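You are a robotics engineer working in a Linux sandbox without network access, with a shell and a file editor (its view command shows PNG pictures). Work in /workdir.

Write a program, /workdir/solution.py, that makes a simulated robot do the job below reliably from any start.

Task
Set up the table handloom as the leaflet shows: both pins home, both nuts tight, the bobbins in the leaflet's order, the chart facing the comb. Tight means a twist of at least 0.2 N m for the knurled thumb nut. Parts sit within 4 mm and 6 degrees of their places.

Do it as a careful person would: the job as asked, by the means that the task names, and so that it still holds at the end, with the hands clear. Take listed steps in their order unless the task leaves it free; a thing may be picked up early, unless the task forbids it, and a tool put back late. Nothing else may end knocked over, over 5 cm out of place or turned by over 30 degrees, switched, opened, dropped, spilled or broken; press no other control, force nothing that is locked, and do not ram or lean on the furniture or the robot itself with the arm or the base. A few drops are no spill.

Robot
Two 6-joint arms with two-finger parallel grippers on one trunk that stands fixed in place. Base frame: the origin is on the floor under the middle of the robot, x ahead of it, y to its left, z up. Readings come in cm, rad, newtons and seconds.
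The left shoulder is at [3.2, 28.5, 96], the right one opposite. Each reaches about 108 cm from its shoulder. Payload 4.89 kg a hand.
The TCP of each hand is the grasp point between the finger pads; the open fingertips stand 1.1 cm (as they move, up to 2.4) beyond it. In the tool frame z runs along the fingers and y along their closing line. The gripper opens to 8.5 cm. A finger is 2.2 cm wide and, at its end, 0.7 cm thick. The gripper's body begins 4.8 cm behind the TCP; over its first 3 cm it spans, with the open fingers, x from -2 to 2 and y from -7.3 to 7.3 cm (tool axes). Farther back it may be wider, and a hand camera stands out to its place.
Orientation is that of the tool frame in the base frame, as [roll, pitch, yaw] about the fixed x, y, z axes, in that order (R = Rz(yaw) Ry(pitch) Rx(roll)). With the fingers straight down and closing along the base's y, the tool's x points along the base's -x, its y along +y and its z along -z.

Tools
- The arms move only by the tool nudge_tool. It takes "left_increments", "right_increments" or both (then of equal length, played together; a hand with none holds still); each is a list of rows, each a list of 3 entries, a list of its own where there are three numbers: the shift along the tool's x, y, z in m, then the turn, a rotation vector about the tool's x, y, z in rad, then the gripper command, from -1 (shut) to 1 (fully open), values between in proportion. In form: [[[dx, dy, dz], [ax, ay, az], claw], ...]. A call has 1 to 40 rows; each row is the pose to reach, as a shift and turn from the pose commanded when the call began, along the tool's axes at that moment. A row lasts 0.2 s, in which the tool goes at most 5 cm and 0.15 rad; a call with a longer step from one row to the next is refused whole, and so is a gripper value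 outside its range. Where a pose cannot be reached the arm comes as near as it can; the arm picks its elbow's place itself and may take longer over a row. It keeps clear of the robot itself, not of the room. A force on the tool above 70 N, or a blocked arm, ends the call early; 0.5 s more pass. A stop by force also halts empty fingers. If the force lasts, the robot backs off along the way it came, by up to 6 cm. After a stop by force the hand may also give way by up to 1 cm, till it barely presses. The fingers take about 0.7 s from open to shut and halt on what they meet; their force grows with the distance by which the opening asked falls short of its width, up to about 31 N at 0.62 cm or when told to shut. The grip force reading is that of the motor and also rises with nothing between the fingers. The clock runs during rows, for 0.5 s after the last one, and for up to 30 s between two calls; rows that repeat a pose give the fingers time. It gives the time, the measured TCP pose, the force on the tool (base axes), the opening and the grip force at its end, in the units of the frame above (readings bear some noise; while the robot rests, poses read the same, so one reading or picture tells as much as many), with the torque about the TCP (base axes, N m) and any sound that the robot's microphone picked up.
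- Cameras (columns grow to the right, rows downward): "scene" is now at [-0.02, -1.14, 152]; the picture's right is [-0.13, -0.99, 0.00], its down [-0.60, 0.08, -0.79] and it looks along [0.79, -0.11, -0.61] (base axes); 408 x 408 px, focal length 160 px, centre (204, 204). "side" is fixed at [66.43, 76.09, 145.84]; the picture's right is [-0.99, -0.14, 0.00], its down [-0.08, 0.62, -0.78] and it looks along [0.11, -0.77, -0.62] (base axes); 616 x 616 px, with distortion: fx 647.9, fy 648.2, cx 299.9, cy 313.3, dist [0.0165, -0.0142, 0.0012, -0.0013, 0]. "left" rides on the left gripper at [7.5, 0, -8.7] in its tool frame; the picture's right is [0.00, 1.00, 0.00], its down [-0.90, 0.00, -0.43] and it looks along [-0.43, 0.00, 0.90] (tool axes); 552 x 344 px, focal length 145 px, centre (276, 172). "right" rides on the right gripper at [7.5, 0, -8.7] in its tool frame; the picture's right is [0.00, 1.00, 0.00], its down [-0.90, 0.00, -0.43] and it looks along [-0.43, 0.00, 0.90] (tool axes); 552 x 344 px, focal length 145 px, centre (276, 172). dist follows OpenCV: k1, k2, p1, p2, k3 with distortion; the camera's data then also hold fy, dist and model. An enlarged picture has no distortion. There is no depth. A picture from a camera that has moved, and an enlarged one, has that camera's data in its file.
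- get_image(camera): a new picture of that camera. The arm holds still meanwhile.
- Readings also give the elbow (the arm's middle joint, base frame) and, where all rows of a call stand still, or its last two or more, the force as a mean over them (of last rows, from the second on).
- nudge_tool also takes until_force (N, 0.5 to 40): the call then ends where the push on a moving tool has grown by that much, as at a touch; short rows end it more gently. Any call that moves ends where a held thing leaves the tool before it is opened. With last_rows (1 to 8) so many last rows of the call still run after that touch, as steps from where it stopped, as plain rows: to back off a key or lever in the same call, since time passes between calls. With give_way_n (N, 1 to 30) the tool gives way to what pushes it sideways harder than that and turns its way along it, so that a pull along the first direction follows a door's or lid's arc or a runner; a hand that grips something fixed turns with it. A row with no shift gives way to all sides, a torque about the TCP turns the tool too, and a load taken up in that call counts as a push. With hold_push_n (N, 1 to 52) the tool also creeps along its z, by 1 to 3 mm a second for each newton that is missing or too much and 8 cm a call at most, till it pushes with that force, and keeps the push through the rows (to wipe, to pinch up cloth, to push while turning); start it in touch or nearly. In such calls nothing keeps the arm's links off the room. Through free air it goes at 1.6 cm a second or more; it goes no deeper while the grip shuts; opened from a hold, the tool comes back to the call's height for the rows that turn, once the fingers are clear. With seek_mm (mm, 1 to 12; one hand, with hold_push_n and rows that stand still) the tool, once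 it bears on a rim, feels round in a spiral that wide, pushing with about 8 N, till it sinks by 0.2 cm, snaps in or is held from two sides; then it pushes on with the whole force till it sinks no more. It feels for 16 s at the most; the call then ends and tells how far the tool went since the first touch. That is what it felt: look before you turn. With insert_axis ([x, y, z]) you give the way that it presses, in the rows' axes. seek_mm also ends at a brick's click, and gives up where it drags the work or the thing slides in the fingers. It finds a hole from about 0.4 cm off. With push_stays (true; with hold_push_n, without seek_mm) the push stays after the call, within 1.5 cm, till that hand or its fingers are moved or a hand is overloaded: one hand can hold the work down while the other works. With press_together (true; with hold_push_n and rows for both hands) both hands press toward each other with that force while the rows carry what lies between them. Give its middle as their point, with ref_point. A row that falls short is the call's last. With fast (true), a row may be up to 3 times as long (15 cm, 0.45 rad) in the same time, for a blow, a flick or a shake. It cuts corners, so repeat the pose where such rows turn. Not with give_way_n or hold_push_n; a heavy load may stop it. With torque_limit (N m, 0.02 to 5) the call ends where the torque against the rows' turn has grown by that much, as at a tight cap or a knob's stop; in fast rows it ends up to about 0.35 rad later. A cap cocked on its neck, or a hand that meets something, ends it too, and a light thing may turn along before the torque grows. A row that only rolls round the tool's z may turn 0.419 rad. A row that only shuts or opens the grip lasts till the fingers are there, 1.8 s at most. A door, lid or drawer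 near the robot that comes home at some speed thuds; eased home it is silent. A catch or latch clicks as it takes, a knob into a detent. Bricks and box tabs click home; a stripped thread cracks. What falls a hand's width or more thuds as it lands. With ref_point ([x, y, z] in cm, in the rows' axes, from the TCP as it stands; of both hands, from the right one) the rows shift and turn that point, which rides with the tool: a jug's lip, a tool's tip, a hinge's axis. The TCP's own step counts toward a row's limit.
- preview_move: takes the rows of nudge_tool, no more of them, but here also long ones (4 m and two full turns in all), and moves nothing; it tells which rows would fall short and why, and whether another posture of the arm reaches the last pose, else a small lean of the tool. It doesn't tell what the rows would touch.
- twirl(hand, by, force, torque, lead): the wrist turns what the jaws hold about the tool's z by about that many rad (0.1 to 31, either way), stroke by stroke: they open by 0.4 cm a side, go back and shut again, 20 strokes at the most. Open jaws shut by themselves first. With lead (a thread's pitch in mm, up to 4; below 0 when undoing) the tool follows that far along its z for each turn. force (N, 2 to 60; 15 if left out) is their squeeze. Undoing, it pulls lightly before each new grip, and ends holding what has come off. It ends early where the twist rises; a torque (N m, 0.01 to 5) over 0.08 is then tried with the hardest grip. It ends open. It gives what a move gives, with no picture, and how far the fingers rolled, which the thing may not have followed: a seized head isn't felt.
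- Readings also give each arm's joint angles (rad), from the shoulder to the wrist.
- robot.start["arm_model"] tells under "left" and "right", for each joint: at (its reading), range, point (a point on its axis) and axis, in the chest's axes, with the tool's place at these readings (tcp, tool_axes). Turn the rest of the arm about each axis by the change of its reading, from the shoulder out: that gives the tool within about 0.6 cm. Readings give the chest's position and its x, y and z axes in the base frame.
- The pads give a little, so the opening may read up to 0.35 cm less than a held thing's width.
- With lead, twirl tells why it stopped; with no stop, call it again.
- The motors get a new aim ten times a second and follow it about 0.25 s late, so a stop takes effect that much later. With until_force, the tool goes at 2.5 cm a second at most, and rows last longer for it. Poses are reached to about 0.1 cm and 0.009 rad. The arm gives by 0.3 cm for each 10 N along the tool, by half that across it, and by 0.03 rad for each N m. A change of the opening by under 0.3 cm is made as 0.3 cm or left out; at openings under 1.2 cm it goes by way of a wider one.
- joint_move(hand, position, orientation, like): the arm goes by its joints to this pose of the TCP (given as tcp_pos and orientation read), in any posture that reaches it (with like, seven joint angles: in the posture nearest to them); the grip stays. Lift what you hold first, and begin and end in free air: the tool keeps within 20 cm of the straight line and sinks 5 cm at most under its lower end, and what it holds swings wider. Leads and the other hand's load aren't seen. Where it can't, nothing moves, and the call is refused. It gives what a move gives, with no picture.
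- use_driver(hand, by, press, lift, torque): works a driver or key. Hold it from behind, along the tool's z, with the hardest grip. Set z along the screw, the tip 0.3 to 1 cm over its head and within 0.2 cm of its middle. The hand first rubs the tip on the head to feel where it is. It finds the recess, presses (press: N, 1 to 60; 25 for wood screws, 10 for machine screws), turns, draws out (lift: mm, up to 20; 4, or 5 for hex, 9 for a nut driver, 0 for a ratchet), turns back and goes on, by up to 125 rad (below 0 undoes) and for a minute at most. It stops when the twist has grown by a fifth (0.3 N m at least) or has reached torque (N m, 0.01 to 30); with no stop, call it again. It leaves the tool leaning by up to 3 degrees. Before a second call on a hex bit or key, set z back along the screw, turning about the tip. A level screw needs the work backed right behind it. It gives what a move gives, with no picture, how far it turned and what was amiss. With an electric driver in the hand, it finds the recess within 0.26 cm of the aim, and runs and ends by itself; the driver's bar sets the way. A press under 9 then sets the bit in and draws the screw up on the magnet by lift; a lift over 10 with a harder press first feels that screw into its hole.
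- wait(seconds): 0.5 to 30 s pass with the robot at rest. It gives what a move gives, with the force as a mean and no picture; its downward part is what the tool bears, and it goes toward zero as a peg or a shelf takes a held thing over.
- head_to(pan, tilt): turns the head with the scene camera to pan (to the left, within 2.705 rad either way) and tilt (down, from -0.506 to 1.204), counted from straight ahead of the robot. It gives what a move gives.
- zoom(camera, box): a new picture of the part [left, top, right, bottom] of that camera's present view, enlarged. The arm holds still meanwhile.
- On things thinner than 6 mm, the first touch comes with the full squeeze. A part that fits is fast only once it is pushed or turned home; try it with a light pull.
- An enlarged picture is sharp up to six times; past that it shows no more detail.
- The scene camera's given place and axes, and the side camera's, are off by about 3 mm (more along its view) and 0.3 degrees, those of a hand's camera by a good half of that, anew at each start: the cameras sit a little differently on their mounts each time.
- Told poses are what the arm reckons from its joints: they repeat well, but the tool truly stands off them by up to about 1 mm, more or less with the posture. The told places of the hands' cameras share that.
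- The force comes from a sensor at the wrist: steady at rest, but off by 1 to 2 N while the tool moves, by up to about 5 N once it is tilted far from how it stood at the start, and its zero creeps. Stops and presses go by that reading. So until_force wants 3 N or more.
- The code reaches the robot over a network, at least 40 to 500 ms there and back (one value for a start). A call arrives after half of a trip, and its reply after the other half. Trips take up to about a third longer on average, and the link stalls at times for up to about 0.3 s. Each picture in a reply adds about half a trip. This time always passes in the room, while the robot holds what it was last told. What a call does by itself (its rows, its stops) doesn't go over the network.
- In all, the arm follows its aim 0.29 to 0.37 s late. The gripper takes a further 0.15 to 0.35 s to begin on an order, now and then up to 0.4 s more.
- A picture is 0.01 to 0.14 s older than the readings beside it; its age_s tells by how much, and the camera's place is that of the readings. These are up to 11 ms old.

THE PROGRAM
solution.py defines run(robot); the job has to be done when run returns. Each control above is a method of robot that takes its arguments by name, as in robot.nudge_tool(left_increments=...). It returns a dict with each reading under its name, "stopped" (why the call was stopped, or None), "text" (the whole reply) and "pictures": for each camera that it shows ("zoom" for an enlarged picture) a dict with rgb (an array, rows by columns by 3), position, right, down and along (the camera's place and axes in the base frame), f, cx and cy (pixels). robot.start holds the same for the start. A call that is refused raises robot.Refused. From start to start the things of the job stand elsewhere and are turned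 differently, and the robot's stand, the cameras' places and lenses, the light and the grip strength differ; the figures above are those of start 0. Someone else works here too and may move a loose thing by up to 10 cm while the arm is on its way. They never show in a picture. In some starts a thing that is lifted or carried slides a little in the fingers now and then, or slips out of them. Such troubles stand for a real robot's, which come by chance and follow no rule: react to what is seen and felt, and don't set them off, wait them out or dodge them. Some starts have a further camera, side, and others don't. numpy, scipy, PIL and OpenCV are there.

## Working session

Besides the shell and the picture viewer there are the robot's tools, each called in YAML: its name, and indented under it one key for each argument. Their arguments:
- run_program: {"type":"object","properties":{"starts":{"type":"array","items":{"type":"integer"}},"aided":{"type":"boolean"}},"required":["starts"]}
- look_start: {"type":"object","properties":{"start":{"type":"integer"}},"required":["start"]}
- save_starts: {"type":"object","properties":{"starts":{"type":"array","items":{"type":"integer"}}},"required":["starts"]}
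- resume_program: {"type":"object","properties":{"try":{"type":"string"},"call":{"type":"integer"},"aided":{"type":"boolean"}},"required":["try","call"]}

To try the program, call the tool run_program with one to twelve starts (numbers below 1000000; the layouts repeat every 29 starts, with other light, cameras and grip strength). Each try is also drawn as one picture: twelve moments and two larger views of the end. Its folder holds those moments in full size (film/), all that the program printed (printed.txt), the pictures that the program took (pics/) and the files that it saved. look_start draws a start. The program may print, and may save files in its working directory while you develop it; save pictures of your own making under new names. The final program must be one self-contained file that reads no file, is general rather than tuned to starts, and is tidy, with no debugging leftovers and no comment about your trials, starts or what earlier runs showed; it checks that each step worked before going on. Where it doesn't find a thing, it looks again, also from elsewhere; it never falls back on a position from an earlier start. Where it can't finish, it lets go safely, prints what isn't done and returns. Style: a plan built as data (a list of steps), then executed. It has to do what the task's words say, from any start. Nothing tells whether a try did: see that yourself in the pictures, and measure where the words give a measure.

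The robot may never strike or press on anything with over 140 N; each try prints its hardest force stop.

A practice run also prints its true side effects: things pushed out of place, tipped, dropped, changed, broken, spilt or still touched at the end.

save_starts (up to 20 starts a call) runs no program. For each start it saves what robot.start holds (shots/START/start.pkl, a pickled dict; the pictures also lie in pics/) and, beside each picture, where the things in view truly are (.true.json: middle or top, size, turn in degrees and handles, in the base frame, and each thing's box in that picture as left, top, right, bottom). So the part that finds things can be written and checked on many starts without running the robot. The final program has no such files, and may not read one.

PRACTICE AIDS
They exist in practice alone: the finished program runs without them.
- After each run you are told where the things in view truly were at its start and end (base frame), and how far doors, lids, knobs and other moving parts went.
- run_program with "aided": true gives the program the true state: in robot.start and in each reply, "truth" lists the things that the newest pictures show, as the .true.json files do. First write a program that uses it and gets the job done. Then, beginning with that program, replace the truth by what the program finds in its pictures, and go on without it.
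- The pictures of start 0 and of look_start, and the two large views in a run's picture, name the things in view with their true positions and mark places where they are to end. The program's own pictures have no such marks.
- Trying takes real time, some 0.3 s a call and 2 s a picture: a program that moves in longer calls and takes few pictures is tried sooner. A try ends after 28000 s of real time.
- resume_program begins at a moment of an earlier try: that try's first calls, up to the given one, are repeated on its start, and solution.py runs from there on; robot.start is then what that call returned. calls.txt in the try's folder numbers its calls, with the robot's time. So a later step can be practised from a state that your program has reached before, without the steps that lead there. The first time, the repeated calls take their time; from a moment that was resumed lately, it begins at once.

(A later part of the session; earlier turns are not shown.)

run_program:
  starts: [204,205,207,208,209,211,212,213,214,215,216,223]

```text
start 204: the program ran to its end; ended at 1561 s after 612 calls; force stops 0; side effects: none; picture: runs/021_start204/film.png
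truly, at the start (base frame, cm): loom base middle [86.2, -2.0, 76.6], turned -86.0 degrees; locking pin middle [74.1, 34.0, 75.4], turned 1.0 degrees; loom upright middle [96.9, 23.6, 85.7], turned -89.0 degrees; locking pin middle [74.4, 20.5, 75.4], turned 1.0 degrees; loom upright middle [96.5, 36.6, 85.7], turned -89.0 degrees; warp beam middle [81.7, -50.4, 75.1], turned -179.0 degrees; warp beam middle [82.9, -33.8, 76.7], turned -3.0 degrees; head rail middle [87.0, -22.8, 77.4], turned -169.0 degrees; heddle rod middle [82.5, -42.2, 76.1], turned -3.0 degrees; red wool bobbin middle [80.6, 25.5, 76.4], turned -89.0 degrees; blue wool bobbin middle [80.7, 21.1, 76.4], turned -89.0 degrees; yellow wool bobbin middle [80.4, 34.3, 76.4], turned -89.0 degrees; cream wool bobbin middle [80.3, 38.7, 76.4], turned -89.0 degrees; green wool bobbin middle [80.9, 16.7, 76.4], turned -89.0 degrees; black wool bobbin middle [80.5, 29.9, 76.4], turned -89.0 degrees; carpet chart middle [88.1, 33.9, 79.6], turned -89.0 degrees
truly, at the end (base frame, cm): loom base middle [84.1, -1.9, 76.6], turned -87.0 degrees; locking pin middle [83.6, -12.4, 77.3], turned -88.0 degrees; loom upright middle [83.4, 8.6, 86.9], turned -87.0 degrees; locking pin middle [82.5, 8.6, 77.3], turned -87.0 degrees; loom upright middle [84.7, -12.3, 86.9], turned -87.0 degrees; warp beam middle [82.0, -1.9, 92.9], turned 94.0 degrees; warp beam middle [81.9, -2.0, 82.5], turned -86.0 degrees; head rail middle [84.1, -1.8, 97.6], turned -86.0 degrees; heddle rod middle [86.2, -1.7, 87.9], turned -86.0 degrees; red wool bobbin middle [83.6, 5.7, 98.8], turned -160.0 degrees; blue wool bobbin middle [84.0, -0.3, 98.8], turned 155.0 degrees; yellow wool bobbin middle [84.2, -3.3, 98.8], turned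 155.0 degrees; cream wool bobbin middle [83.8, 2.7, 98.8], turned -138.0 degrees; green wool bobbin middle [84.3, -6.3, 98.8], turned -80.0 degrees; black wool bobbin middle [84.6, -9.3, 98.8], turned -64.0 degrees; carpet chart middle [89.7, -1.5, 80.8], turned -87.0 degrees
[call 506-510 t1493] inspect the loom: the chart has tipped in its slot
[call 526-526 t1500] put the chart in place: no grip gets at the chart
[call 540-540 t1500] put the chart in place: no grip gets at the chart
[call 554-554 t1500] put the chart in place: no grip gets at the chart
[call 568-568 t1500] put the chart in place: no grip gets at the chart
[call 582-582 t1500] put the chart in place: no grip gets at the chart
[call 596-596 t1500] put the chart in place: no grip gets at the chart
not done: put the chart in place; inspect the loom
end call 612 t1560.9 cpu111

start 205: the program ran to its end; ended at 906 s after 335 calls; force stops 0; side effects: table loom post0 is still touched; picture: runs/021_start205/film.png
truly, at the start (base frame, cm): loom base middle [85.3, -2.0, 76.6], turned -91.0 degrees; locking pin middle [68.7, 35.6, 75.4], turned -3.0 degrees; loom upright middle [90.6, 23.3, 85.7], turned -93.0 degrees; locking pin middle [68.0, 22.1, 75.4], turned -3.0 degrees; loom upright middle [91.3, 36.3, 85.7], turned -93.0 degrees; warp beam middle [80.6, -28.1, 76.7], turned 1.0 degrees; warp beam middle [80.7, -33.1, 76.7], turned 1.0 degrees; head rail middle [80.6, -22.1, 77.4], turned 1.0 degrees; heddle rod middle [85.0, -46.0, 75.6], turned 170.0 degrees; red wool bobbin middle [74.5, 26.6, 76.4], turned -93.0 degrees; blue wool bobbin middle [74.3, 22.2, 76.4], turned -93.0 degrees; yellow wool bobbin middle [75.0, 35.4, 76.4], turned -93.0 degrees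; cream wool bobbin middle [75.3, 39.7, 76.4], turned -93.0 degrees; green wool bobbin middle [74.0, 17.8, 76.4], turned -93.0 degrees; black wool bobbin middle [74.8, 31.0, 76.4], turned -93.0 degrees; carpet chart middle [82.7, 34.3, 79.6], turned -93.0 degrees
truly, at the end (base frame, cm): loom base middle [83.8, -1.1, 76.6], turned -89.0 degrees; locking pin middle [68.7, 35.6, 75.4], turned -3.0 degrees; loom upright middle [83.7, 9.4, 86.9], turned -89.0 degrees; locking pin middle [68.0, 22.1, 75.4], turned -3.0 degrees; loom upright middle [59.4, 30.0, 95.7], turned -105.0 degrees; warp beam middle [80.6, -28.1, 76.7], turned 1.0 degrees; warp beam middle [80.7, -33.1, 76.7], turned 1.0 degrees; head rail middle [80.6, -22.1, 77.4], turned 1.0 degrees; heddle rod middle [85.0, -46.0, 75.6], turned 170.0 degrees; red wool bobbin middle [74.5, 26.6, 76.4], turned -93.0 degrees; blue wool bobbin middle [74.3, 22.2, 76.4], turned -93.0 degrees; yellow wool bobbin middle [75.0, 35.3, 76.4], turned -93.0 degrees; cream wool bobbin middle [75.3, 39.7, 76.4], turned -93.0 degrees; green wool bobbin middle [74.0, 17.8, 76.4], turned -93.0 degrees; black wool bobbin middle [74.8, 31.0, 76.4], turned -93.0 degrees; carpet chart middle [82.8, 34.3, 79.6], turned -93.0 degrees
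[call 62-69 t132] put the right upright in place: the upright slipped out of the fingers
! lost upright 0.66/2.0 at [90.99 36.19 88.71]
[call 113-113 t217] put the right upright in place: the right upright is nowhere to be seen
[call 157-157 t346] put the right upright in place: the right upright is nowhere to be seen
[call 201-201 t475] put the right upright in place: the right upright is nowhere to be seen
[call 245-245 t604] put the right upright in place: the right upright is nowhere to be seen
[call 289-289 t733] put the right upright in place: the right upright is nowhere to be seen
not done: put the right upright in place; put the 
end call 335 t906.0 cpu683

start 207: the program ran to its end; ended at 1341 s after 499 calls; force stops 0; side effects: none; picture: runs/021_start207/film.png
truly, at the start (base frame, cm): loom base middle [85.8, 2.8, 76.6], turned -90.0 degrees; locking pin middle [67.8, 40.4, 75.4], turned -5.0 degrees; loom upright middle [89.3, 27.6, 85.7], turned -95.0 degrees; locking pin middle [66.7, 27.0, 75.4], turned -5.0 degrees; loom upright middle [90.4, 40.6, 85.7], turned -95.0 degrees; warp beam middle [83.1, -24.8, 76.7], turned -1.0 degrees; warp beam middle [77.7, -29.8, 76.7], turned -1.0 degrees; head rail middle [77.9, -18.8, 77.4], turned -1.0 degrees; heddle rod middle [78.4, -47.8, 75.4], turned -147.0 degrees; red wool bobbin middle [73.3, 31.3, 76.4], turned -95.0 degrees; blue wool bobbin middle [73.0, 26.9, 76.4], turned -95.0 degrees; yellow wool bobbin middle [74.1, 40.0, 76.4], turned -95.0 degrees; cream wool bobbin middle [74.4, 44.4, 76.4], turned -95.0 degrees; green wool bobbin middle [72.6, 22.5, 76.4], turned -95.0 degrees; black wool bobbin middle [73.7, 35.6, 76.4], turned -95.0 degrees; carpet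 chart middle [81.7, 38.8, 79.6], turned -95.0 degrees
truly, at the end (base frame, cm): loom base middle [83.6, 2.5, 76.6], turned -93.0 degrees; locking pin middle [82.1, -7.9, 77.3], turned -93.0 degrees; loom upright middle [84.1, 12.9, 86.9], turned -94.0 degrees; locking pin middle [83.2, 13.0, 77.3], turned -92.0 degrees; loom upright middle [83.1, -8.0, 86.9], turned -93.0 degrees; warp beam middle [81.5, 2.6, 82.5], turned 87.0 degrees; warp beam middle [81.5, 2.7, 92.9], turned 87.0 degrees; head rail middle [83.6, 2.5, 97.6], turned 87.0 degrees; heddle rod middle [85.6, 2.4, 87.9], turned -93.0 degrees; red wool bobbin middle [84.0, 9.9, 98.8], turned -174.0 degrees; blue wool bobbin middle [83.6, 4.1, 98.8], turned 142.0 degrees; yellow wool bobbin middle [83.6, 1.0, 98.8], turned 141.0 degrees; cream wool bobbin middle [83.8, 7.1, 98.8], turned 158.0 degrees; green wool bobbin middle [83.4, -2.0, 98.8], turned -114.0 degrees; black wool bobbin middle [83.2, -5.0, 98.8], turned 153.0 degrees; carpet chart middle [89.2, 2.2, 80.8], turned -93.0 degrees
the loom is set up
end call 499 t1340.5 cpu91

start 208: the program ran to its end; ended at 1355 s after 519 calls; force stops 0; side effects: none; picture: runs/021_start208/film.png
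truly, at the start (base frame, cm): loom base middle [79.9, -8.3, 76.6], turned -94.0 degrees; locking pin middle [66.8, 29.5, 75.4], turned -2.0 degrees; loom upright middle [88.9, 17.8, 85.7], turned -92.0 degrees; locking pin middle [66.3, 16.0, 75.4], turned -2.0 degrees; loom upright middle [89.3, 30.8, 85.7], turned -92.0 degrees; warp beam middle [78.8, -36.1, 76.7], turned -4.0 degrees; warp beam middle [78.5, -41.0, 76.7], turned -4.0 degrees; head rail middle [71.8, -30.0, 77.4], turned -8.0 degrees; heddle rod middle [75.8, -53.9, 75.6], turned -177.0 degrees; red wool bobbin middle [72.8, 20.6, 76.4], turned -92.0 degrees; blue wool bobbin middle [72.6, 16.2, 76.4], turned -92.0 degrees; yellow wool bobbin middle [73.1, 29.4, 76.4], turned -92.0 degrees; cream wool bobbin middle [73.2, 33.8, 76.4], turned -92.0 degrees; green wool bobbin middle [72.5, 11.8, 76.4], turned -92.0 degrees; black wool bobbin middle [72.9, 25.0, 76.4], turned -92.0 degrees; carpet chart middle [80.7, 28.6, 79.6], turned -92.0 degrees
truly, at the end (base frame, cm): loom base middle [79.8, -8.4, 76.6], turned -92.0 degrees; locking pin middle [78.5, -18.8, 77.3], turned -93.0 degrees; loom upright middle [80.1, 2.0, 86.9], turned -93.0 degrees; locking pin middle [79.2, 2.0, 77.3], turned -92.0 degrees; loom upright middle [79.5, -18.9, 86.9], turned -92.0 degrees; warp beam middle [77.8, -8.4, 82.5], turned 88.0 degrees; warp beam middle [77.7, -8.3, 92.9], turned 88.0 degrees; head rail middle [79.8, -8.4, 97.6], turned 88.0 degrees; heddle rod middle [81.8, -8.4, 87.9], turned -92.0 degrees; red wool bobbin middle [80.0, -0.9, 98.8], turned -165.0 degrees; blue wool bobbin middle [79.9, -7.0, 98.8], turned 132.0 degrees; yellow wool bobbin middle [79.8, -9.9, 98.8], turned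 145.0 degrees; cream wool bobbin middle [79.9, -3.9, 98.8], turned -146.0 degrees; green wool bobbin middle [79.7, -12.9, 98.8], turned 164.0 degrees; black wool bobbin middle [79.7, -15.9, 98.8], turned 152.0 degrees; carpet chart middle [85.5, -8.6, 80.8], turned -92.0 degrees
[call 211-218 t388] put the head rail in place: the head rail slipped out of the fingers
! lost head rail 0.69/2.8 at [ 71.83 -30.01  80.38]
the loom is set up
end call 519 t1354.6 cpu102

start 209: the program ran to its end; ended at 1662 s after 657 calls; force stops 0; side effects: none; picture: runs/021_start209/film.png
truly, at the start (base frame, cm): loom base middle [72.0, -6.4, 76.6], turned -95.0 degrees; locking pin middle [62.5, 29.9, 75.4], turned 0.0 degrees; loom upright middle [85.1, 19.0, 85.7], turned -90.0 degrees; locking pin middle [62.6, 16.4, 75.4], turned 0.0 degrees; loom upright middle [85.0, 32.0, 85.7], turned -90.0 degrees; warp beam middle [73.3, -52.7, 75.1], turned 169.0 degrees; warp beam middle [75.8, -37.5, 76.7], turned 0.0 degrees; head rail middle [75.8, -26.5, 77.4], turned 0.0 degrees; heddle rod middle [75.7, -46.0, 76.1], turned 0.0 degrees; red wool bobbin middle [68.9, 21.2, 76.4], turned -90.0 degrees; blue wool bobbin middle [68.9, 16.8, 76.4], turned -90.0 degrees; yellow wool bobbin middle [68.8, 30.0, 76.4], turned -90.0 degrees; cream wool bobbin middle [68.8, 34.4, 76.4], turned -90.0 degrees; green wool bobbin middle [69.0, 12.4, 76.4], turned -90.0 degrees; black wool bobbin middle [68.9, 25.6, 76.4], turned -90.0 degrees; carpet chart middle [76.5, 29.5, 79.6], turned -90.0 degrees
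truly, at the end (base frame, cm): loom base middle [72.2, -6.5, 76.6], turned -94.0 degrees; locking pin middle [70.3, -17.0, 77.4], turned -94.0 degrees; loom upright middle [72.8, 3.9, 86.9], turned -95.0 degrees; locking pin middle [71.9, 4.1, 77.3], turned -94.0 degrees; loom upright middle [71.5, -17.0, 86.9], turned -95.0 degrees; warp beam middle [70.1, -6.3, 92.9], turned -93.0 degrees; warp beam middle [70.0, -6.4, 82.5], turned 86.0 degrees; head rail middle [72.2, -6.4, 97.6], turned 87.0 degrees; heddle rod middle [74.3, -6.6, 87.9], turned 86.0 degrees; red wool bobbin middle [72.6, 1.1, 98.8], turned -3.0 degrees; blue wool bobbin middle [72.3, -4.9, 98.8], turned 132.0 degrees; yellow wool bobbin middle [72.1, -7.9, 98.8], turned 141.0 degrees; cream wool bobbin middle [72.5, -2.0, 98.8], turned -19.0 degrees; green wool bobbin middle [72.0, -10.9, 98.8], turned -71.0 degrees; black wool bobbin middle [71.8, -14.0, 98.8], turned -86.0 degrees; carpet chart middle [77.8, -6.9, 80.8], turned -94.0 degrees
[call 79-87 t147] put the right pin in place: the fingers missed the pin
! lost pin 0.10/5.8 at [62.7  29.49 75.3 ]
[call 107-137 t228] put the right pin in place: the right pin is not in its seat
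[call 385-392 t920] put the right nut in place: the nut slipped out of the fingers
! lost nut 0.62/2.8 at [82.53 25.54 78.52]
[call 608-612 t1601] inspect the loom: the chart has tipped in its slot
the loom is set up
end call 657 t1661.6 cpu124

start 211: the program ran to its end; ended at 248 s after 210 calls; force stops 0; side effects: none; picture: runs/021_start211/film.png
truly, at the start (base frame, cm): loom base middle [79.0, 7.8, 76.6], turned -85.0 degrees; locking pin middle [65.2, 44.5, 75.4], turned 0.0 degrees; loom upright middle [87.7, 33.3, 85.7], turned -90.0 degrees; locking pin middle [65.1, 31.0, 75.4], turned 0.0 degrees; loom upright middle [87.7, 46.3, 85.7], turned -90.0 degrees; warp beam middle [74.7, -20.6, 76.7], turned -8.0 degrees; warp beam middle [74.0, -25.6, 76.7], turned -8.0 degrees; head rail middle [80.0, -13.3, 77.4], turned -5.0 degrees; heddle rod middle [68.2, -41.9, 75.5], turned -145.0 degrees; red wool bobbin middle [71.5, 35.7, 76.4], turned -90.0 degrees; blue wool bobbin middle [71.4, 31.3, 76.4], turned -90.0 degrees; yellow wool bobbin middle [71.5, 44.5, 76.4], turned -90.0 degrees; cream wool bobbin middle [71.6, 48.9, 76.4], turned -90.0 degrees; green wool bobbin middle [71.4, 26.9, 76.4], turned -90.0 degrees; black wool bobbin middle [71.5, 40.1, 76.4], turned -90.0 degrees; carpet chart middle [79.2, 43.9, 79.6], turned -90.0 degrees
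truly, at the end (base frame, cm): loom base middle [79.3, 7.9, 76.6], turned -86.0 degrees; locking pin middle [79.1, -2.6, 77.3], turned -86.0 degrees; loom upright middle [78.5, 18.3, 86.9], turned -86.0 degrees; locking pin middle [77.5, 18.3, 77.3], turned -85.0 degrees; loom upright middle [80.0, -2.6, 86.9], turned -86.0 degrees; warp beam middle [74.7, -20.6, 76.7], turned -8.0 degrees; warp beam middle [74.0, -25.6, 76.7], turned -8.0 degrees; head rail middle [80.0, -13.3, 77.4], turned -5.0 degrees; heddle rod middle [68.2, -41.9, 75.5], turned -145.0 degrees; red wool bobbin middle [71.5, 35.7, 76.4], turned -90.0 degrees; blue wool bobbin middle [71.4, 31.3, 76.4], turned -90.0 degrees; yellow wool bobbin middle [71.5, 44.5, 76.4], turned -90.0 degrees; cream wool bobbin middle [71.6, 48.9, 76.4], turned -90.0 degrees; green wool bobbin middle [71.4, 26.9, 76.4], turned -90.0 degrees; black wool bobbin middle [71.5, 40.1, 76.4], turned -90.0 degrees; carpet chart middle [85.0, 8.2, 80.8], turned -85.0 degrees
[call 110-122 t206] put the chart in place: the chart slipped out of the fingers
! lost chart 0.49/5.8 at [85.02  8.42 82.24]
[call 138-138 t214] put the chart in place: no grip gets at the chart
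[call 152-152 t214] put the chart in place: no grip gets at the chart
[call 166-166 t214] put the chart in place: no grip gets at the chart
[call 180-180 t214] put the chart in place: no grip gets at the chart
[call 194-194 t214] put the chart in place: no grip gets at the chart
not done: put the chart in place; put the lower be
end call 210 t247.8 cpu53

start 212: the program ran to its end; ended at 1261 s after 590 calls; force stops 0; side effects: none; picture: runs/021_start212/film.png
truly, at the start (base frame, cm): loom base middle [83.3, -8.3, 76.6], turned -85.0 degrees; locking pin middle [71.5, 29.6, 75.4], turned -1.0 degrees; loom upright middle [93.8, 18.3, 85.7], turned -91.0 degrees; locking pin middle [71.3, 16.1, 75.4], turned -1.0 degrees; loom upright middle [94.0, 31.3, 85.7], turned -91.0 degrees; warp beam middle [87.2, -35.1, 76.7], turned -1.0 degrees; warp beam middle [87.1, -40.1, 76.7], turned -1.0 degrees; head rail middle [87.3, -29.1, 77.4], turned -1.0 degrees; heddle rod middle [92.1, -54.1, 75.5], turned -20.0 degrees; red wool bobbin middle [77.7, 20.8, 76.4], turned -91.0 degrees; blue wool bobbin middle [77.6, 16.4, 76.4], turned -91.0 degrees; yellow wool bobbin middle [77.8, 29.6, 76.4], turned -91.0 degrees; cream wool bobbin middle [77.8, 34.0, 76.4], turned -91.0 degrees; green wool bobbin middle [77.5, 12.0, 76.4], turned -91.0 degrees; black wool bobbin middle [77.7, 25.2, 76.4], turned -91.0 degrees; carpet chart middle [85.5, 28.9, 79.6], turned -91.0 degrees
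truly, at the end (base frame, cm): loom base middle [77.9, -7.3, 76.6], turned -86.0 degrees; locking pin middle [76.2, 3.0, 77.3], turned -86.0 degrees; loom upright middle [77.2, 3.2, 86.9], turned -86.0 degrees; locking pin middle [88.0, -0.1, 74.7], turned 0.0 degrees; loom upright middle [78.6, -17.8, 86.9], turned -86.0 degrees; warp beam middle [87.2, -35.1, 76.7], turned -1.0 degrees; warp beam middle [87.1, -40.1, 76.7], turned -1.0 degrees; head rail middle [87.3, -29.1, 77.4], turned -1.0 degrees; heddle rod middle [92.1, -54.1, 75.5], turned -20.0 degrees; red wool bobbin middle [77.7, 20.8, 76.4], turned -91.0 degrees; blue wool bobbin middle [77.6, 16.4, 76.4], turned -91.0 degrees; yellow wool bobbin middle [77.8, 29.6, 76.4], turned -91.0 degrees; cream wool bobbin middle [77.8, 34.0, 76.4], turned -91.0 degrees; green wool bobbin middle [77.5, 12.0, 76.4], turned -91.0 degrees; black wool bobbin middle [77.7, 25.2, 76.4], turned -91.0 degrees; carpet chart middle [85.5, 28.9, 79.6], turned -91.0 degrees
[call 25-29 t39] stand the base within reach: the base is not where it was
! lost base 0.16/7.1 at [83.06 -7.9  76.81]
[call 103-164 t313] put the right pin in place: no grip takes the pin to its seat
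[call 183-247 t502] put the right pin in place: no grip takes the pin to its seat
[call 265-327 t687] put the right pin in place: no grip takes the pin to its seat
[call 345-408 t868] put the right pin in place: no grip takes the pin to its seat
[call 426-489 t1051] put the right pin in place: no grip takes the pin to its seat
[call 507-570 t1245] put the right pin in place: no grip takes the pin to its seat
not done: put the right pin in place; put the comb
end call 590 t1260.8 cpu455

start 213: the program ran to its end; ended at 1400 s after 531 calls; force stops 0; side effects: none; picture: runs/021_start213/film.png
truly, at the start (base frame, cm): loom base middle [78.0, -11.0, 76.6], turned -92.0 degrees; locking pin middle [64.0, 24.6, 75.4], turned 1.0 degrees; loom upright middle [86.7, 13.9, 85.7], turned -89.0 degrees; locking pin middle [64.2, 11.1, 75.4], turned 1.0 degrees; loom upright middle [86.4, 26.9, 85.7], turned -89.0 degrees; warp beam middle [72.5, -37.1, 76.7], turned 0.0 degrees; warp beam middle [72.4, -42.1, 76.7], turned 0.0 degrees; head rail middle [72.5, -31.1, 77.4], turned 0.0 degrees; heddle rod middle [72.4, -50.6, 76.1], turned 0.0 degrees; red wool bobbin middle [70.4, 16.0, 76.4], turned -89.0 degrees; blue wool bobbin middle [70.5, 11.6, 76.4], turned -89.0 degrees; yellow wool bobbin middle [70.3, 24.8, 76.4], turned -89.0 degrees; cream wool bobbin middle [70.2, 29.2, 76.4], turned -89.0 degrees; green wool bobbin middle [70.6, 7.2, 76.4], turned -89.0 degrees; black wool bobbin middle [70.3, 20.4, 76.4], turned -89.0 degrees; carpet chart middle [78.0, 24.3, 79.6], turned -89.0 degrees
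truly, at the end (base frame, cm): loom base middle [78.3, -11.0, 76.6], turned -92.0 degrees; locking pin middle [76.9, -21.4, 77.3], turned -93.0 degrees; loom upright middle [78.7, -0.5, 86.9], turned -93.0 degrees; locking pin middle [77.8, -0.4, 77.3], turned -92.0 degrees; loom upright middle [77.9, -21.5, 86.9], turned -93.0 degrees; warp beam middle [76.2, -10.8, 82.5], turned 88.0 degrees; warp beam middle [76.3, -10.7, 92.9], turned 88.0 degrees; head rail middle [78.3, -10.9, 97.6], turned 88.0 degrees; heddle rod middle [76.3, -10.7, 87.9], turned 88.0 degrees; red wool bobbin middle [78.6, -3.4, 98.8], turned -166.0 degrees; blue wool bobbin middle [78.4, -9.4, 98.8], turned 150.0 degrees; yellow wool bobbin middle [78.3, -12.4, 98.8], turned 148.0 degrees; cream wool bobbin middle [78.6, -6.4, 98.8], turned -145.0 degrees; green wool bobbin middle [78.2, -15.4, 98.8], turned 171.0 degrees; black wool bobbin middle [78.1, -18.3, 98.8], turned -70.0 degrees; carpet chart middle [84.3, -11.1, 80.8], turned -92.0 degrees
[call 488-492 t1352] inspect the loom: the chart has tipped in its slot
[call 508-508 t1359] put the chart in place: no grip gets at the chart
[call 522-529 t1385] put the chart in place: the fingers met something on the way to the chart
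[call 529-530 t1388] find the parts and read the leaflet: the right hand has no clear way
[call 530-530 t1388] find the parts and read the leaflet: the right hand has no clear way
[call 530-530 t1388] find the parts and read the leaflet: the right hand has no clear way
[call 530-530 t1388] find the parts and read the leaflet: the right hand has no clear way
[call 530-530 t1388] find the parts and read the leaflet: the right hand has no clear way
[call 530-530 t1388] find the parts and read the leaflet: the right hand has no clear way
clearing the right hand: the right hand has no clear way
not done: put the chart in place; inspect the loom
end call 531 t1399.5 cpu117

start 214: the program ran to its end; ended at 1444 s after 609 calls; force stops 0; side effects: none; picture: runs/021_start214/film.png
truly, at the start (base frame, cm): loom base middle [76.1, -1.3, 76.6], turned -99.0 degrees; locking pin middle [63.0, 35.0, 75.4], turned 0.0 degrees; loom upright middle [85.5, 24.0, 85.7], turned -90.0 degrees; locking pin middle [63.0, 21.5, 75.4], turned 0.0 degrees; loom upright middle [85.5, 37.0, 85.7], turned -90.0 degrees; warp beam middle [72.7, -28.5, 76.7], turned 3.0 degrees; warp beam middle [77.9, -51.6, 75.1], turned -9.0 degrees; head rail middle [73.2, -21.0, 77.4], turned 172.0 degrees; heddle rod middle [73.4, -42.0, 76.1], turned 3.0 degrees; red wool bobbin middle [69.3, 26.3, 76.4], turned -90.0 degrees; blue wool bobbin middle [69.3, 21.9, 76.4], turned -90.0 degrees; yellow wool bobbin middle [69.3, 35.1, 76.4], turned -90.0 degrees; cream wool bobbin middle [69.3, 39.5, 76.4], turned -90.0 degrees; green wool bobbin middle [69.3, 17.5, 76.4], turned -90.0 degrees; black wool bobbin middle [69.3, 30.7, 76.4], turned -90.0 degrees; carpet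 chart middle [77.0, 34.5, 79.6], turned -90.0 degrees
truly, at the end (base frame, cm): loom base middle [76.3, -1.3, 76.6], turned -99.0 degrees; locking pin middle [73.7, -11.4, 77.3], turned -99.0 degrees; loom upright middle [77.9, 9.1, 86.9], turned -100.0 degrees; locking pin middle [77.0, 9.3, 77.3], turned -99.0 degrees; loom upright middle [74.7, -11.6, 86.9], turned -100.0 degrees; warp beam middle [74.2, -0.9, 82.5], turned 81.0 degrees; warp beam middle [74.3, -0.8, 92.9], turned 81.0 degrees; head rail middle [76.4, -1.2, 97.6], turned 81.0 degrees; heddle rod middle [78.4, -1.5, 87.9], turned 81.0 degrees; red wool bobbin middle [77.5, 6.1, 98.8], turned -9.0 degrees; blue wool bobbin middle [76.6, 0.2, 98.8], turned -54.0 degrees; yellow wool bobbin middle [76.2, -2.8, 98.8], turned 13.0 degrees; cream wool bobbin middle [77.1, 3.2, 98.8], turned -23.0 degrees; green wool bobbin middle [75.7, -5.7, 98.8], turned 142.0 degrees; black wool bobbin middle [75.3, -8.7, 98.8], turned -76.0 degrees; carpet chart middle [81.9, -2.1, 80.8], turned -99.0 degrees
[call 108-147 t213] put the comb in place: the comb does not go in
[call 163-180 t246] put the comb in place: the comb does not go in
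[call 322-331 t508] put the left nut in place: the fingers missed the nut
! lost nut 0.09/5.5 at [82.78 17.83 75.53]
the loom is set up
end call 609 t1443.8 cpu128

start 215: the program ran to its end; ended at 1483 s after 546 calls; force stops 0; side effects: none; picture: runs/021_start215/film.png
truly, at the start (base frame, cm): loom base middle [80.3, -6.6, 76.6], turned -90.0 degrees; locking pin middle [68.0, 30.0, 75.4], turned 0.0 degrees; loom upright middle [90.5, 19.0, 85.7], turned -90.0 degrees; locking pin middle [68.0, 16.5, 75.4], turned 0.0 degrees; loom upright middle [90.5, 32.0, 85.7], turned -90.0 degrees; warp beam middle [79.3, -34.0, 76.7], turned -1.0 degrees; warp beam middle [79.2, -39.0, 76.7], turned -1.0 degrees; head rail middle [79.4, -28.0, 77.4], turned -1.0 degrees; heddle rod middle [80.5, -56.3, 74.9], turned -2.0 degrees; red wool bobbin middle [74.3, 21.3, 76.4], turned -90.0 degrees; blue wool bobbin middle [74.3, 16.9, 76.4], turned -90.0 degrees; yellow wool bobbin middle [74.3, 30.1, 76.4], turned -90.0 degrees; cream wool bobbin middle [74.3, 34.5, 76.4], turned -90.0 degrees; green wool bobbin middle [74.3, 12.5, 76.4], turned -90.0 degrees; black wool bobbin middle [74.3, 25.7, 76.4], turned -90.0 degrees; carpet chart middle [82.0, 29.5, 79.6], turned -90.0 degrees
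truly, at the end (base frame, cm): loom base middle [80.5, -6.9, 76.6], turned -90.0 degrees; locking pin middle [79.4, -17.4, 77.3], turned -91.0 degrees; loom upright middle [80.6, 3.6, 86.9], turned -91.0 degrees; locking pin middle [79.6, 3.5, 77.3], turned -91.0 degrees; loom upright middle [80.4, -17.3, 86.9], turned -91.0 degrees; warp beam middle [78.4, -7.0, 82.5], turned 90.0 degrees; warp beam middle [78.4, -6.8, 92.9], turned 90.0 degrees; head rail middle [80.6, -6.9, 97.6], turned -90.0 degrees; heddle rod middle [82.6, -7.0, 87.9], turned 89.0 degrees; red wool bobbin middle [80.6, 0.7, 98.8], turned -165.0 degrees; blue wool bobbin middle [80.6, -5.3, 98.8], turned 134.0 degrees; yellow wool bobbin middle [80.6, -8.4, 98.8], turned 149.0 degrees; cream wool bobbin middle [80.5, -2.3, 98.8], turned 140.0 degrees; green wool bobbin middle [80.6, -11.3, 98.8], turned 166.0 degrees; black wool bobbin middle [80.6, -14.3, 98.8], turned -66.0 degrees; carpet chart middle [86.2, -6.9, 80.8], turned -90.0 degrees
[call 23-33 t57] put the left upright in place: the left hand did not arrive (None)
the loom is set up
end call 546 t1481.4 cpu106

start 216: the program ran to its end; ended at 1594 s after 497 calls; force stops 0; side effects: none; picture: runs/021_start216/film.png
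truly, at the start (base frame, cm): loom base middle [72.0, -7.0, 76.6], turned -80.0 degrees; locking pin middle [63.0, 30.0, 75.4], turned 0.0 degrees; loom upright middle [85.5, 19.0, 85.7], turned -90.0 degrees; locking pin middle [63.0, 16.5, 75.4], turned 0.0 degrees; loom upright middle [85.5, 32.0, 85.7], turned -90.0 degrees; warp beam middle [75.6, -55.8, 75.1], turned -9.0 degrees; warp beam middle [74.5, -39.0, 76.7], turned 0.0 degrees; head rail middle [74.5, -28.0, 77.4], turned 0.0 degrees; heddle rod middle [74.5, -47.5, 76.1], turned 0.0 degrees; red wool bobbin middle [69.3, 21.3, 76.4], turned -90.0 degrees; blue wool bobbin middle [69.3, 16.9, 76.4], turned -90.0 degrees; yellow wool bobbin middle [69.3, 30.1, 76.4], turned -90.0 degrees; cream wool bobbin middle [69.3, 34.5, 76.4], turned -90.0 degrees; green wool bobbin middle [69.3, 12.5, 76.4], turned -90.0 degrees; black wool bobbin middle [69.3, 25.7, 76.4], turned -90.0 degrees; carpet chart middle [77.0, 29.5, 79.6], turned -90.0 degrees
truly, at the end (base frame, cm): loom base middle [72.2, -7.0, 76.6], turned -80.0 degrees; locking pin middle [73.1, -17.4, 77.3], turned -80.0 degrees; loom upright middle [70.4, 3.4, 86.9], turned -81.0 degrees; locking pin middle [69.5, 3.2, 77.3], turned -80.0 degrees; loom upright middle [74.0, -17.3, 86.9], turned -81.0 degrees; warp beam middle [70.2, -7.1, 92.9], turned -80.0 degrees; warp beam middle [70.1, -7.3, 82.5], turned -80.0 degrees; head rail middle [72.2, -7.0, 97.6], turned -80.0 degrees; heddle rod middle [74.3, -6.6, 87.9], turned -80.0 degrees; red wool bobbin middle [70.9, 0.4, 98.8], turned -170.0 degrees; blue wool bobbin middle [72.0, -5.5, 98.8], turned 157.0 degrees; yellow wool bobbin middle [72.5, -8.4, 98.8], turned 159.0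 degrees; cream wool bobbin middle [71.4, -2.5, 98.8], turned -5.0 degrees; green wool bobbin middle [73.1, -11.4, 98.8], turned -87.0 degrees; black wool bobbin middle [73.5, -14.3, 98.8], turned 152.0 degrees; carpet chart middle [77.8, -6.0, 80.8], turned -80.0 degrees
the loom is set up
end call 497 t1591.4 cpu99

start 223: the program ran to its end; ended at 1377 s after 501 calls; force stops 0; side effects: none; picture: runs/021_start223/film.png
truly, at the start (base frame, cm): loom base middle [75.5, -2.0, 76.6], turned -90.0 degrees; locking pin middle [63.5, 34.3, 75.4], turned -1.0 degrees; loom upright middle [85.8, 22.9, 85.7], turned -91.0 degrees; locking pin middle [63.3, 20.8, 75.4], turned -1.0 degrees; loom upright middle [86.1, 35.9, 85.7], turned -91.0 degrees; warp beam middle [74.5, -29.0, 76.7], turned 0.0 degrees; warp beam middle [74.5, -34.0, 76.7], turned 0.0 degrees; head rail middle [73.8, -21.6, 77.4], turned 165.0 degrees; heddle rod middle [75.0, -47.1, 74.9], turned 1.0 degrees; red wool bobbin middle [69.7, 25.5, 76.4], turned -91.0 degrees; blue wool bobbin middle [69.6, 21.1, 76.4], turned -91.0 degrees; yellow wool bobbin middle [69.8, 34.3, 76.4], turned -91.0 degrees; cream wool bobbin middle [69.9, 38.7, 76.4], turned -91.0 degrees; green wool bobbin middle [69.5, 16.7, 76.4], turned -91.0 degrees; black wool bobbin middle [69.7, 29.9, 76.4], turned -91.0 degrees; carpet chart middle [77.5, 33.5, 79.6], turned -91.0 degrees
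truly, at the end (base frame, cm): loom base middle [75.7, -2.0, 76.6], turned -89.0 degrees; locking pin middle [74.8, -12.5, 77.3], turned -91.0 degrees; loom upright middle [75.6, 8.5, 86.9], turned -89.0 degrees; locking pin middle [74.7, 8.4, 77.3], turned -89.0 degrees; loom upright middle [75.8, -12.6, 86.9], turned -90.0 degrees; warp beam middle [73.7, -2.0, 82.5], turned -89.0 degrees; warp beam middle [73.7, -1.9, 92.9], turned -89.0 degrees; head rail middle [75.7, -2.0, 97.6], turned 91.0 degrees; heddle rod middle [77.8, -2.0, 87.9], turned -89.0 degrees; red wool bobbin middle [75.7, 5.5, 98.8], turned -16.0 degrees; blue wool bobbin middle [75.8, -0.5, 98.8], turned 134.0 degrees; yellow wool bobbin middle [75.8, -3.5, 98.8], turned 149.0 degrees; cream wool bobbin middle [75.7, 2.4, 98.8], turned -16.0 degrees; green wool bobbin middle [75.8, -6.5, 98.8], turned -105.0 degrees; black wool bobbin middle [75.9, -9.5, 98.8], turned 150.0 degrees; carpet chart middle [81.4, -2.0, 80.8], turned -89.0 degrees
the loom is set up
end call 501 t1376.5 cpu104
```

```bash
cd /workdir; cat > dev/L <<'E'
#!/bin/bash
# L run from-pattern lines [width]
grep -v "  stock\|  mounts" /workdir/runs/$1/log.txt | awk -v pat="$2" '$0~pat{p=1} p' | grep -v "twirl 1.80" | head -${3:-30} | cut -c1-${4:-200}
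E
chmod +x dev/L; dev/L 021_start205 "== put the right upright" 8; echo; dev/L 021_start211 "== put the chart" 14; echo; dev/L 021_start212 "== stand the base" 14; dev/L 021_start212 "== put the right pin" 22; echo; dev/L 021_start215 "== put the left upright" 8
```

```text
== put the right upright in place call 62 t115.5 cpu29
 > close_in t115.5 left
  fit11 upright 0.66/2.0 d[-0.22 -0.29 -0.06][ 0.1 -0.2 -0.6]
  t127.9 left -> [90.28 36.2  94.25][179.6  29.9 176.3] err[0.02 0.02 0.09] F[-0.3, -0.1, -0.3] gap2.99 
put the right upright in place: the upright slipped out of the fingers
== find the parts and read the leaflet call 69 t132.5 cpu29
! lost upright 0.66/2.0 at [90.99 36.19 88.71]
== put the right upright in place call 113 t217.3 cpu122

== put the chart in place call 110 t180.0 cpu32
 > close_in t180.0 left
  fit23 chart 0.79/1.2 d[ 0.03 -0.01  0.01][-0.1  0.3 -0.5]
  t192.8 left -> [79.27 43.98 84.6 ][180.    0.  -90.6] err[ 0.03 -0.06  0.02] F[0.1, -0.5, -0.2] gap1.76 
 > line_up t196.5 left chart
  fit24 base 0.60/5.8 d[0.04 0.13 0.08][-0.  -0.1  0.1]; chart 0.54/6.1 d[ 0.1   0.03 -0.  ][0.1 0.2 0.4]
 > find_in_hand t202.5 left
  find_in_hand 0.59 support 0.49 moved [-0.    0.01 -1.47] 0.3deg
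put the chart in place: the chart slipped out of the fingers
== find the parts and read the leaflet call 122 t206.3 cpu36
! lost chart 0.49/5.8 at [85.02  8.42 82.24]
== put the chart in place call 138 t213.7 cpu43
 > make_room t213.7 chart
put the chart in place: no grip gets at the chart

== stand the base within reach call 25 t5.5 cpu25
 > slide t5.5 base
 > close_in t33.9 right
  fit3 base 0.18/2.9 d[-0.24  0.04  0.22][-0.1 -0.1 -0.4]
stand the base within reach: the base is not where it was
== find the parts and read the leaflet call 29 t39.1 cpu25
! lost base 0.16/7.1 at [83.06 -7.9  76.81]
== put the left upright in place call 47 t44.5 cpu30
 > close_in t54.8 left
  fit4 upright 0.69/2.0 d[-0.03  0.01 -0.05][ 0.  -0.  -0.4]
  t63.3 left -> [93.18 18.29 94.18][179.9  30.  178.7] err[-0.01 -0.01 -0.08] F[-0.1, -1.0, -0.9] gap3.0 
 > line_up t67.0 left left upright
  fit5 base 0.61/4.0 d[-0.03 -0.04  0.03][-0.   0.1 -0. ]; upright 0.76/3.4 d[-0.01 -0.    0.05][ 0.1 -0.2 -0.1]
  t74.7 left -> [76.5   3.17 95.15][-179.9   29.9 -176. ] err[ 0.04 -0.07  0.15] F[-0.3, -0.8, 1.1] gap1.6 
== put the right pin in place call 103 t142.2 cpu38
 > close_in t142.2 left
  fit17 pin 0.78/1.9 d[ 0.06 -0.   -0.01][0.1 0.1 0. ]
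  t155.5 left -> [71.4  14.05 77.61][-180.   -22.5  -90.9] err[-0.    0.05  0.03] F[-0.2, 0.1, 0.7] gap2.96 
 > lay_down t159.1 left
 > hand_over t159.1 left
 > lay_down t159.1 left
  t173.4 left -> [88.   -2.08 76.87][180.  -22.4 -90. ] err[-0.01  0.02  0.16] F[-0.7, -0.1, 4.3] gap1.6 
 > close_in t177.4 left
  fit18 pin 0.73/2.0 d[ 0.16  0.14 -0.26][-1.1 -1.2 -0.1]
  t184.2 left -> [88.1  -1.95 76.77][-178.7  -23.6  -90.6] err[0.03 0.02 0.02] F[-0.4, 0.7, 1.0] gap2.96 
 > lay_down t187.7 left
 > hand_over t187.7 left
 > lay_down t187.7 left
  t201.0 left -> [88.   -2.11 76.87][-180.   -22.4  -90. ] err[ 0.02  0.07 -0.02] F[0.1, 0.5, 0.9] gap1.6 
 > close_in t204.9 left
  fit19 pin 0.75/2.0 d[ 0.14  0.07 -0.27][-1.3 -0.5 -0.4]
  t211.8 left -> [88.11 -2.   76.77][-179.5  -23.8  -90.6] err[ 0.01  0.08 -0.07] F[-0.3, 0.4, 1.1] gap2.96 
 > lay_down t215.6 left
 > hand_over t215.6 left
 > lay_down t215.6 left
  t229.6 left -> [88.   -2.04 76.78][180.  -22.5 -90. ] err[-0.07 -0.06  0.05] F[-0.6, 0.6, 0.3] gap1.6 

== put the left upright in place call 23 t6.8 cpu25
 > close_in t39.8 left
  fit3 upright 0.68/2.0 d[ 0.01 -0.05 -0.03][-0.1 -0.  -0.3]
  t49.0 left -> [90.18 18.93 94.34][180.   15.  179.7] err[-0.03  0.   -0.02] F[0.2, 0.0, 0.0] gap3.04 
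 > line_up t53.0 left left upright
put the left upright in place: the left hand did not arrive (None)
== find the parts and read the leaflet call 33 t57.1 cpu25
== put the left upright in place call 50 t64.5 cpu27
```

```bash
cd /workdir; for s in 204 207 208 209 213 214 215 216 223; do echo $s; dev/L 021_start$s "== put the chart" 14 | grep -m1 offset_from; dev/L 021_start$s "== inspect" 100 | grep offset_from | head -4;  done; echo; dev/L 021_start214 "== put the comb" 45 170; dev/L 021_start209 "== put the right pin in place call 107" 16 170
```

```text
204
  offset_from_seat [ 0.   -0.09  0.05] support 0.76 moved [-0.08 -0.01  0.06] 1.4deg
  offset_from_seat [-0.03 -0.04 -0.04] support 0.68 moved [ 0.    0.   -0.01] 0.2deg
  offset_from_seat [ 0.    0.44 -0.24] support 0.69 moved [ 0.48  0.02 -0.23] 6.2deg
207
  offset_from_seat [ 0.04 -0.06  0.04] support 0.78 moved [-0.01 -0.    0.01] 0.1deg
  offset_from_seat [-0.03 -0.02 -0.05] support 0.71 moved [ 0.01  0.01 -0.02] 0.2deg
  offset_from_seat [ 0.   -0.03 -0.01] support 0.72 moved [ 0.    0.   -0.01] 0.3deg
208
  offset_from_seat [ 0.01 -0.04  0.09] support 0.76 moved [-0.07 -0.    0.04] 1.3deg
  offset_from_seat [-0.06 -0.03 -0.04] support 0.69 moved [ 0.    0.03 -0.02] 0.8deg
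  offset_from_seat [-0.01 -0.02  0.02] support 0.70 moved [-0.02  0.    0.01] 0.3deg
209
  offset_from_seat [-0.02  0.09 -0.01] support 0.81 moved [ 0.01 -0.   -0.01] 0.1deg
  offset_from_seat [-0.06 -0.01 -0.03] support 0.65 moved [-0.    0.02 -0.01] 0.7deg
  offset_from_seat [-0.05  0.36 -0.24] support 0.76 moved [ 0.29 -0.01 -0.26] 0.6deg
  offset_from_seat [-0.05  0.05 -0.01] support 0.82 moved [-0.   -0.    0.02] 0.2deg
  offset_from_seat [-0.07 -0.02 -0.03] support 0.65 moved [-0.  0.  0.] 0.3deg
213
  offset_from_seat [-0.04 -0.04  0.04] support 0.73 moved [-0.11  0.01  0.09] 1.7deg
  offset_from_seat [-0.05 -0.01 -0.06] support 0.61 moved [ 0.01  0.01 -0.03] 0.5deg
  offset_from_seat [-0.02  0.38 -0.2 ] support 0.73 moved [ 0.38 -0.04 -0.19] 3.9deg
214
  offset_from_seat [-0.02 -0.02  0.05] support 0.79 moved [0. 0. 0.] 0.0deg
  offset_from_seat [-0.04 -0.04 -0.08] support 0.71 moved [ 0.    0.01 -0.03] 1.0deg
  offset_from_seat [-0.02  0.02 -0.01] support 0.80 moved [ 0.01  0.   -0.01] 0.2deg
215
  offset_from_seat [-0.01  0.01  0.06] support 0.70 moved [-0.05 -0.    0.04] 0.9deg
  offset_from_seat [-0.05 -0.02 -0.03] support 0.66 moved [ 0.    0.03 -0.02] 0.9deg
  offset_from_seat [-0.04  0.02  0.09] support 0.75 moved [-0.01  0.01  0.08] 2.4deg
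216
  offset_from_seat [-0.04 -0.05  0.03] support 0.83 moved [ 0. -0.  0.] 0.0deg
  offset_from_seat [ 0.07 -0.01 -0.05] support 0.68 moved [ 0.   -0.01 -0.02] 0.3deg
  offset_from_seat [-0.03 -0.03 -0.02] support 0.78 moved [-0.  0. -0.] 0.1deg
223
  offset_from_seat [-0.    0.01  0.04] support 0.81 moved [ 0.01  0.   -0.  ] 0.1deg
  offset_from_seat [-0.09  0.01 -0.04] support 0.66 moved [ 0.    0.03 -0.02] 0.7deg
  offset_from_seat [0.   0.02 0.05] support 0.75 moved [-0.01  0.    0.02] 0.0deg

== put the comb in place call 108 t164.4 cpu39
 > close_in t164.4 left
  fit20 comb 0.80/2.5 d[-0.02  0.01  0.04][0.1 0.  0.4]
  t175.4 left -> [76.71 20.94 82.45][180.   15.  179.9] err[-0.01  0.01  0.03] F[-0.3, -0.9, 1.5] gap3.01 
 > line_up t179.1 left comb
  fit21 base 0.58/6.6 d[-0.   -0.02 -0.12][ 0.1  0.  -0. ]; comb 0.52/5.7 d[-0.06  0.02 -0.03][-0.1 -0.4  0. ]
 > find_in_hand t183.7 left
  find_in_hand 0.56 support 0.36 moved [ 0.01  0.   -0.05] 2.3deg
  fit22 base 0.60/6.5 d[-0.01  0.01  0.08][ 0. -0.  0.]; comb 0.51/5.8 d[-0.02 -0.02 -0.11][-0.1  0.5  0.4]
 > find_in_hand t187.1 left
  find_in_hand 0.56 support 0.34 moved [-0.01  0.01  0.15] 3.1deg
  fit23 base 0.57/6.6 d[ 0.02 -0.01 -0.1 ][-0.  0.  0.]; comb 0.55/5.6 d[0.02 0.   0.01][-0.1  0.4  0.3]
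  t193.2 left -> [70.32 -0.4  83.56][179.2  16.2 169.6] err[0.05 0.   1.51] F[-0.2, -0.7, 2.4] gap1.57 stopped in row 9 (left hand): the force on the tool changed by as m
 > line_up t194.6 left comb
  fit24 base 0.58/6.6 d[-0.02  0.    0.02][-0.  0. -0.]; comb 0.54/5.6 d[-0.02 -0.   -0.03][ 0.  -0.2 -0.1]
 > find_in_hand t194.6 left
  find_in_hand 0.56 support 0.32 moved [ 0.01 -0.    0.03] 0.6deg
  t199.1 left -> [70.3  -0.39 83.59][179.2  16.4 169.4] err[-0.02 -0.08  1.47] F[0.2, -1.2, 2.8] gap1.57 stopped in row 8 (left hand): the force on the tool changed by as
 > line_up t200.5 left comb
  fit25 base 0.58/6.6 d[ 0.01 -0.    0.02][-0.  0. -0.]; comb 0.49/5.5 d[0.   0.01 0.1 ][-0.1 -0.2  0.2]
 > find_in_hand t200.5 left
  find_in_hand 0.53 support 0.34 moved [ 0.03  0.01 -0.17] 3.1deg
  fit26 base 0.59/6.6 d[-0.02 -0.02  0.01][ 0.  0. -0.]; comb 0.54/5.8 d[ 0.   -0.02  0.  ][0.  0.5 0.4]
 > find_in_hand t203.9 left
  find_in_hand 0.58 support 0.32 moved [-0.02 -0.01  0.1 ] 3.0deg
  fit27 base 0.59/6.7 d[ 0.03  0.02 -0.01][ 0. -0.  0.]; comb 0.50/5.7 d[0.04 0.03 0.03][-0.  -0.2  0.3]
 > find_in_hand t207.1 left
  find_in_hand 0.58 support 0.31 moved [ 0.01  0.   -0.02] 1.5deg
  t211.7 left -> [70.15 -0.39 83.55][179.   17.9 167.2] err[ 0.09 -0.01  1.52] F[0.2, -1.0, 2.2] gap1.57 stopped in row 10 (left hand): the force on the tool changed by a
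put the comb in place: the comb does not go in
== find the parts and read the leaflet call 147 t213.1 cpu52
== put the comb in place call 163 t220.8 cpu54
 > line_up t226.3 left comb
  fit28 base 0.60/6.7 d[-0.08  0.   -0.02][0.1 0.  0. ]; comb 0.55/5.7 d[-0.04  0.   -0.02][-0.2 -0.2  0.3]
  t233.6 left -> [70.16 -0.4  83.57][178.9  17.6 166.9] err[ 0.01 -0.01  1.48] F[0.4, -0.8, 1.8] gap1.57 stopped in row 8 (left hand): the force on the tool changed by as
 > line_up t234.9 left comb
  fit29 base 0.59/6.7 d[ 0.03  0.01 -0.  ][0. 0. 0.]; comb 0.60/5.7 d[0.   0.   0.04][-0.   0.2  0.1]
 > find_in_hand t234.9 left
  find_in_hand 0.6 support 0.31 moved [-0.01  0.    0.  ] 0.3deg
  t239.1 left -> [70.19 -0.4  83.53][178.7  17.7 166.4] err[0.03 0.02 1.53] F[-0.4, -1.2, 2.5] gap1.57 stopped in row 8 (left hand): the force on the tool changed by as m
 > line_up t240.5 left comb
  fit30 base 0.59/6.7 d[-0.02 -0.01  0.02][ 0.  0. -0.]; comb 0.59/5.7 d[-0.02 -0.01  0.01][-0.   0.1  0.3]
 > find_in_hand t240.5 left
  find_in_hand 0.6 support 0.32 moved [ 0.   -0.    0.01] 0.3deg
  t244.7 left -> [70.17 -0.39 83.52][178.7  18.1 165.9] err[-0.02  0.03  1.52] F[-0.3, -1.0, 3.0] gap1.57 stopped in row 9 (left hand): the force on the tool changed by a
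== put the right pin in place call 107 t155.2 cpu33
 > close_in t165.4 left
  fit16 pin 0.72/2.6 d[ 0.04 -0.13  0.01][ 1.1 -2.5  0.2]
  t175.2 left -> [66.25 23.81 76.32][-177.3    0.2  178.3] err[ 0.   -0.03 -0.06] F[0.7, 0.0, 0.3] gap8.5 
 > lay_down t179.0 left
  t186.5 left -> [61.   -0.   75.62][-180.     0.3 -180. ] err[-0.   -0.02  0.16] F[0.7, 0.0, 1.3] gap8.0 stopped in row 10 (left hand): the force on the tool changed by 
 > close_in t195.5 right
  fit17 pin 0.47/1.8 d[-0.11 -0.06  0.04][-3.   1.  -0.3]
  t208.1 right -> [60.91 -3.91 77.24][178.9  19.4 -90.7] err[ 0.07 -0.    0.05] F[0.7, -0.5, 0.1] gap3.04 
 > line_up t212.2 right right pin
  fit18 base 0.56/6.7 d[-0.08 -0.13 -0.05][-0.1 -0.1 -0.1]; pin 0.64/4.6 d[ 0.1  -0.   -0.08][-0.   0.3  0.1]
  t223.3 right -> [ 66.32 -16.5   79.63][180.   22.9 175.2] err[-0.07 -0.06  0.03] F[-4.3, -0.1, 0.5] gap1.6 
 > check_seated t227.9 right right pin pin
  fit19 base 0.59/7.0 d[0.07 0.07 0.14][ 0.1 -0.1  0.4]; pin 0.74/5.5 d[-0.05  0.19  0.04][ 3.2 -1.   2.2]
  offset_from_seat [ 0.11  0.31 -0.28] support 0.81 moved [ 0.28 -0.19 -0.22] 2.8deg
put the right pin in place: the right pin is not in its seat
```

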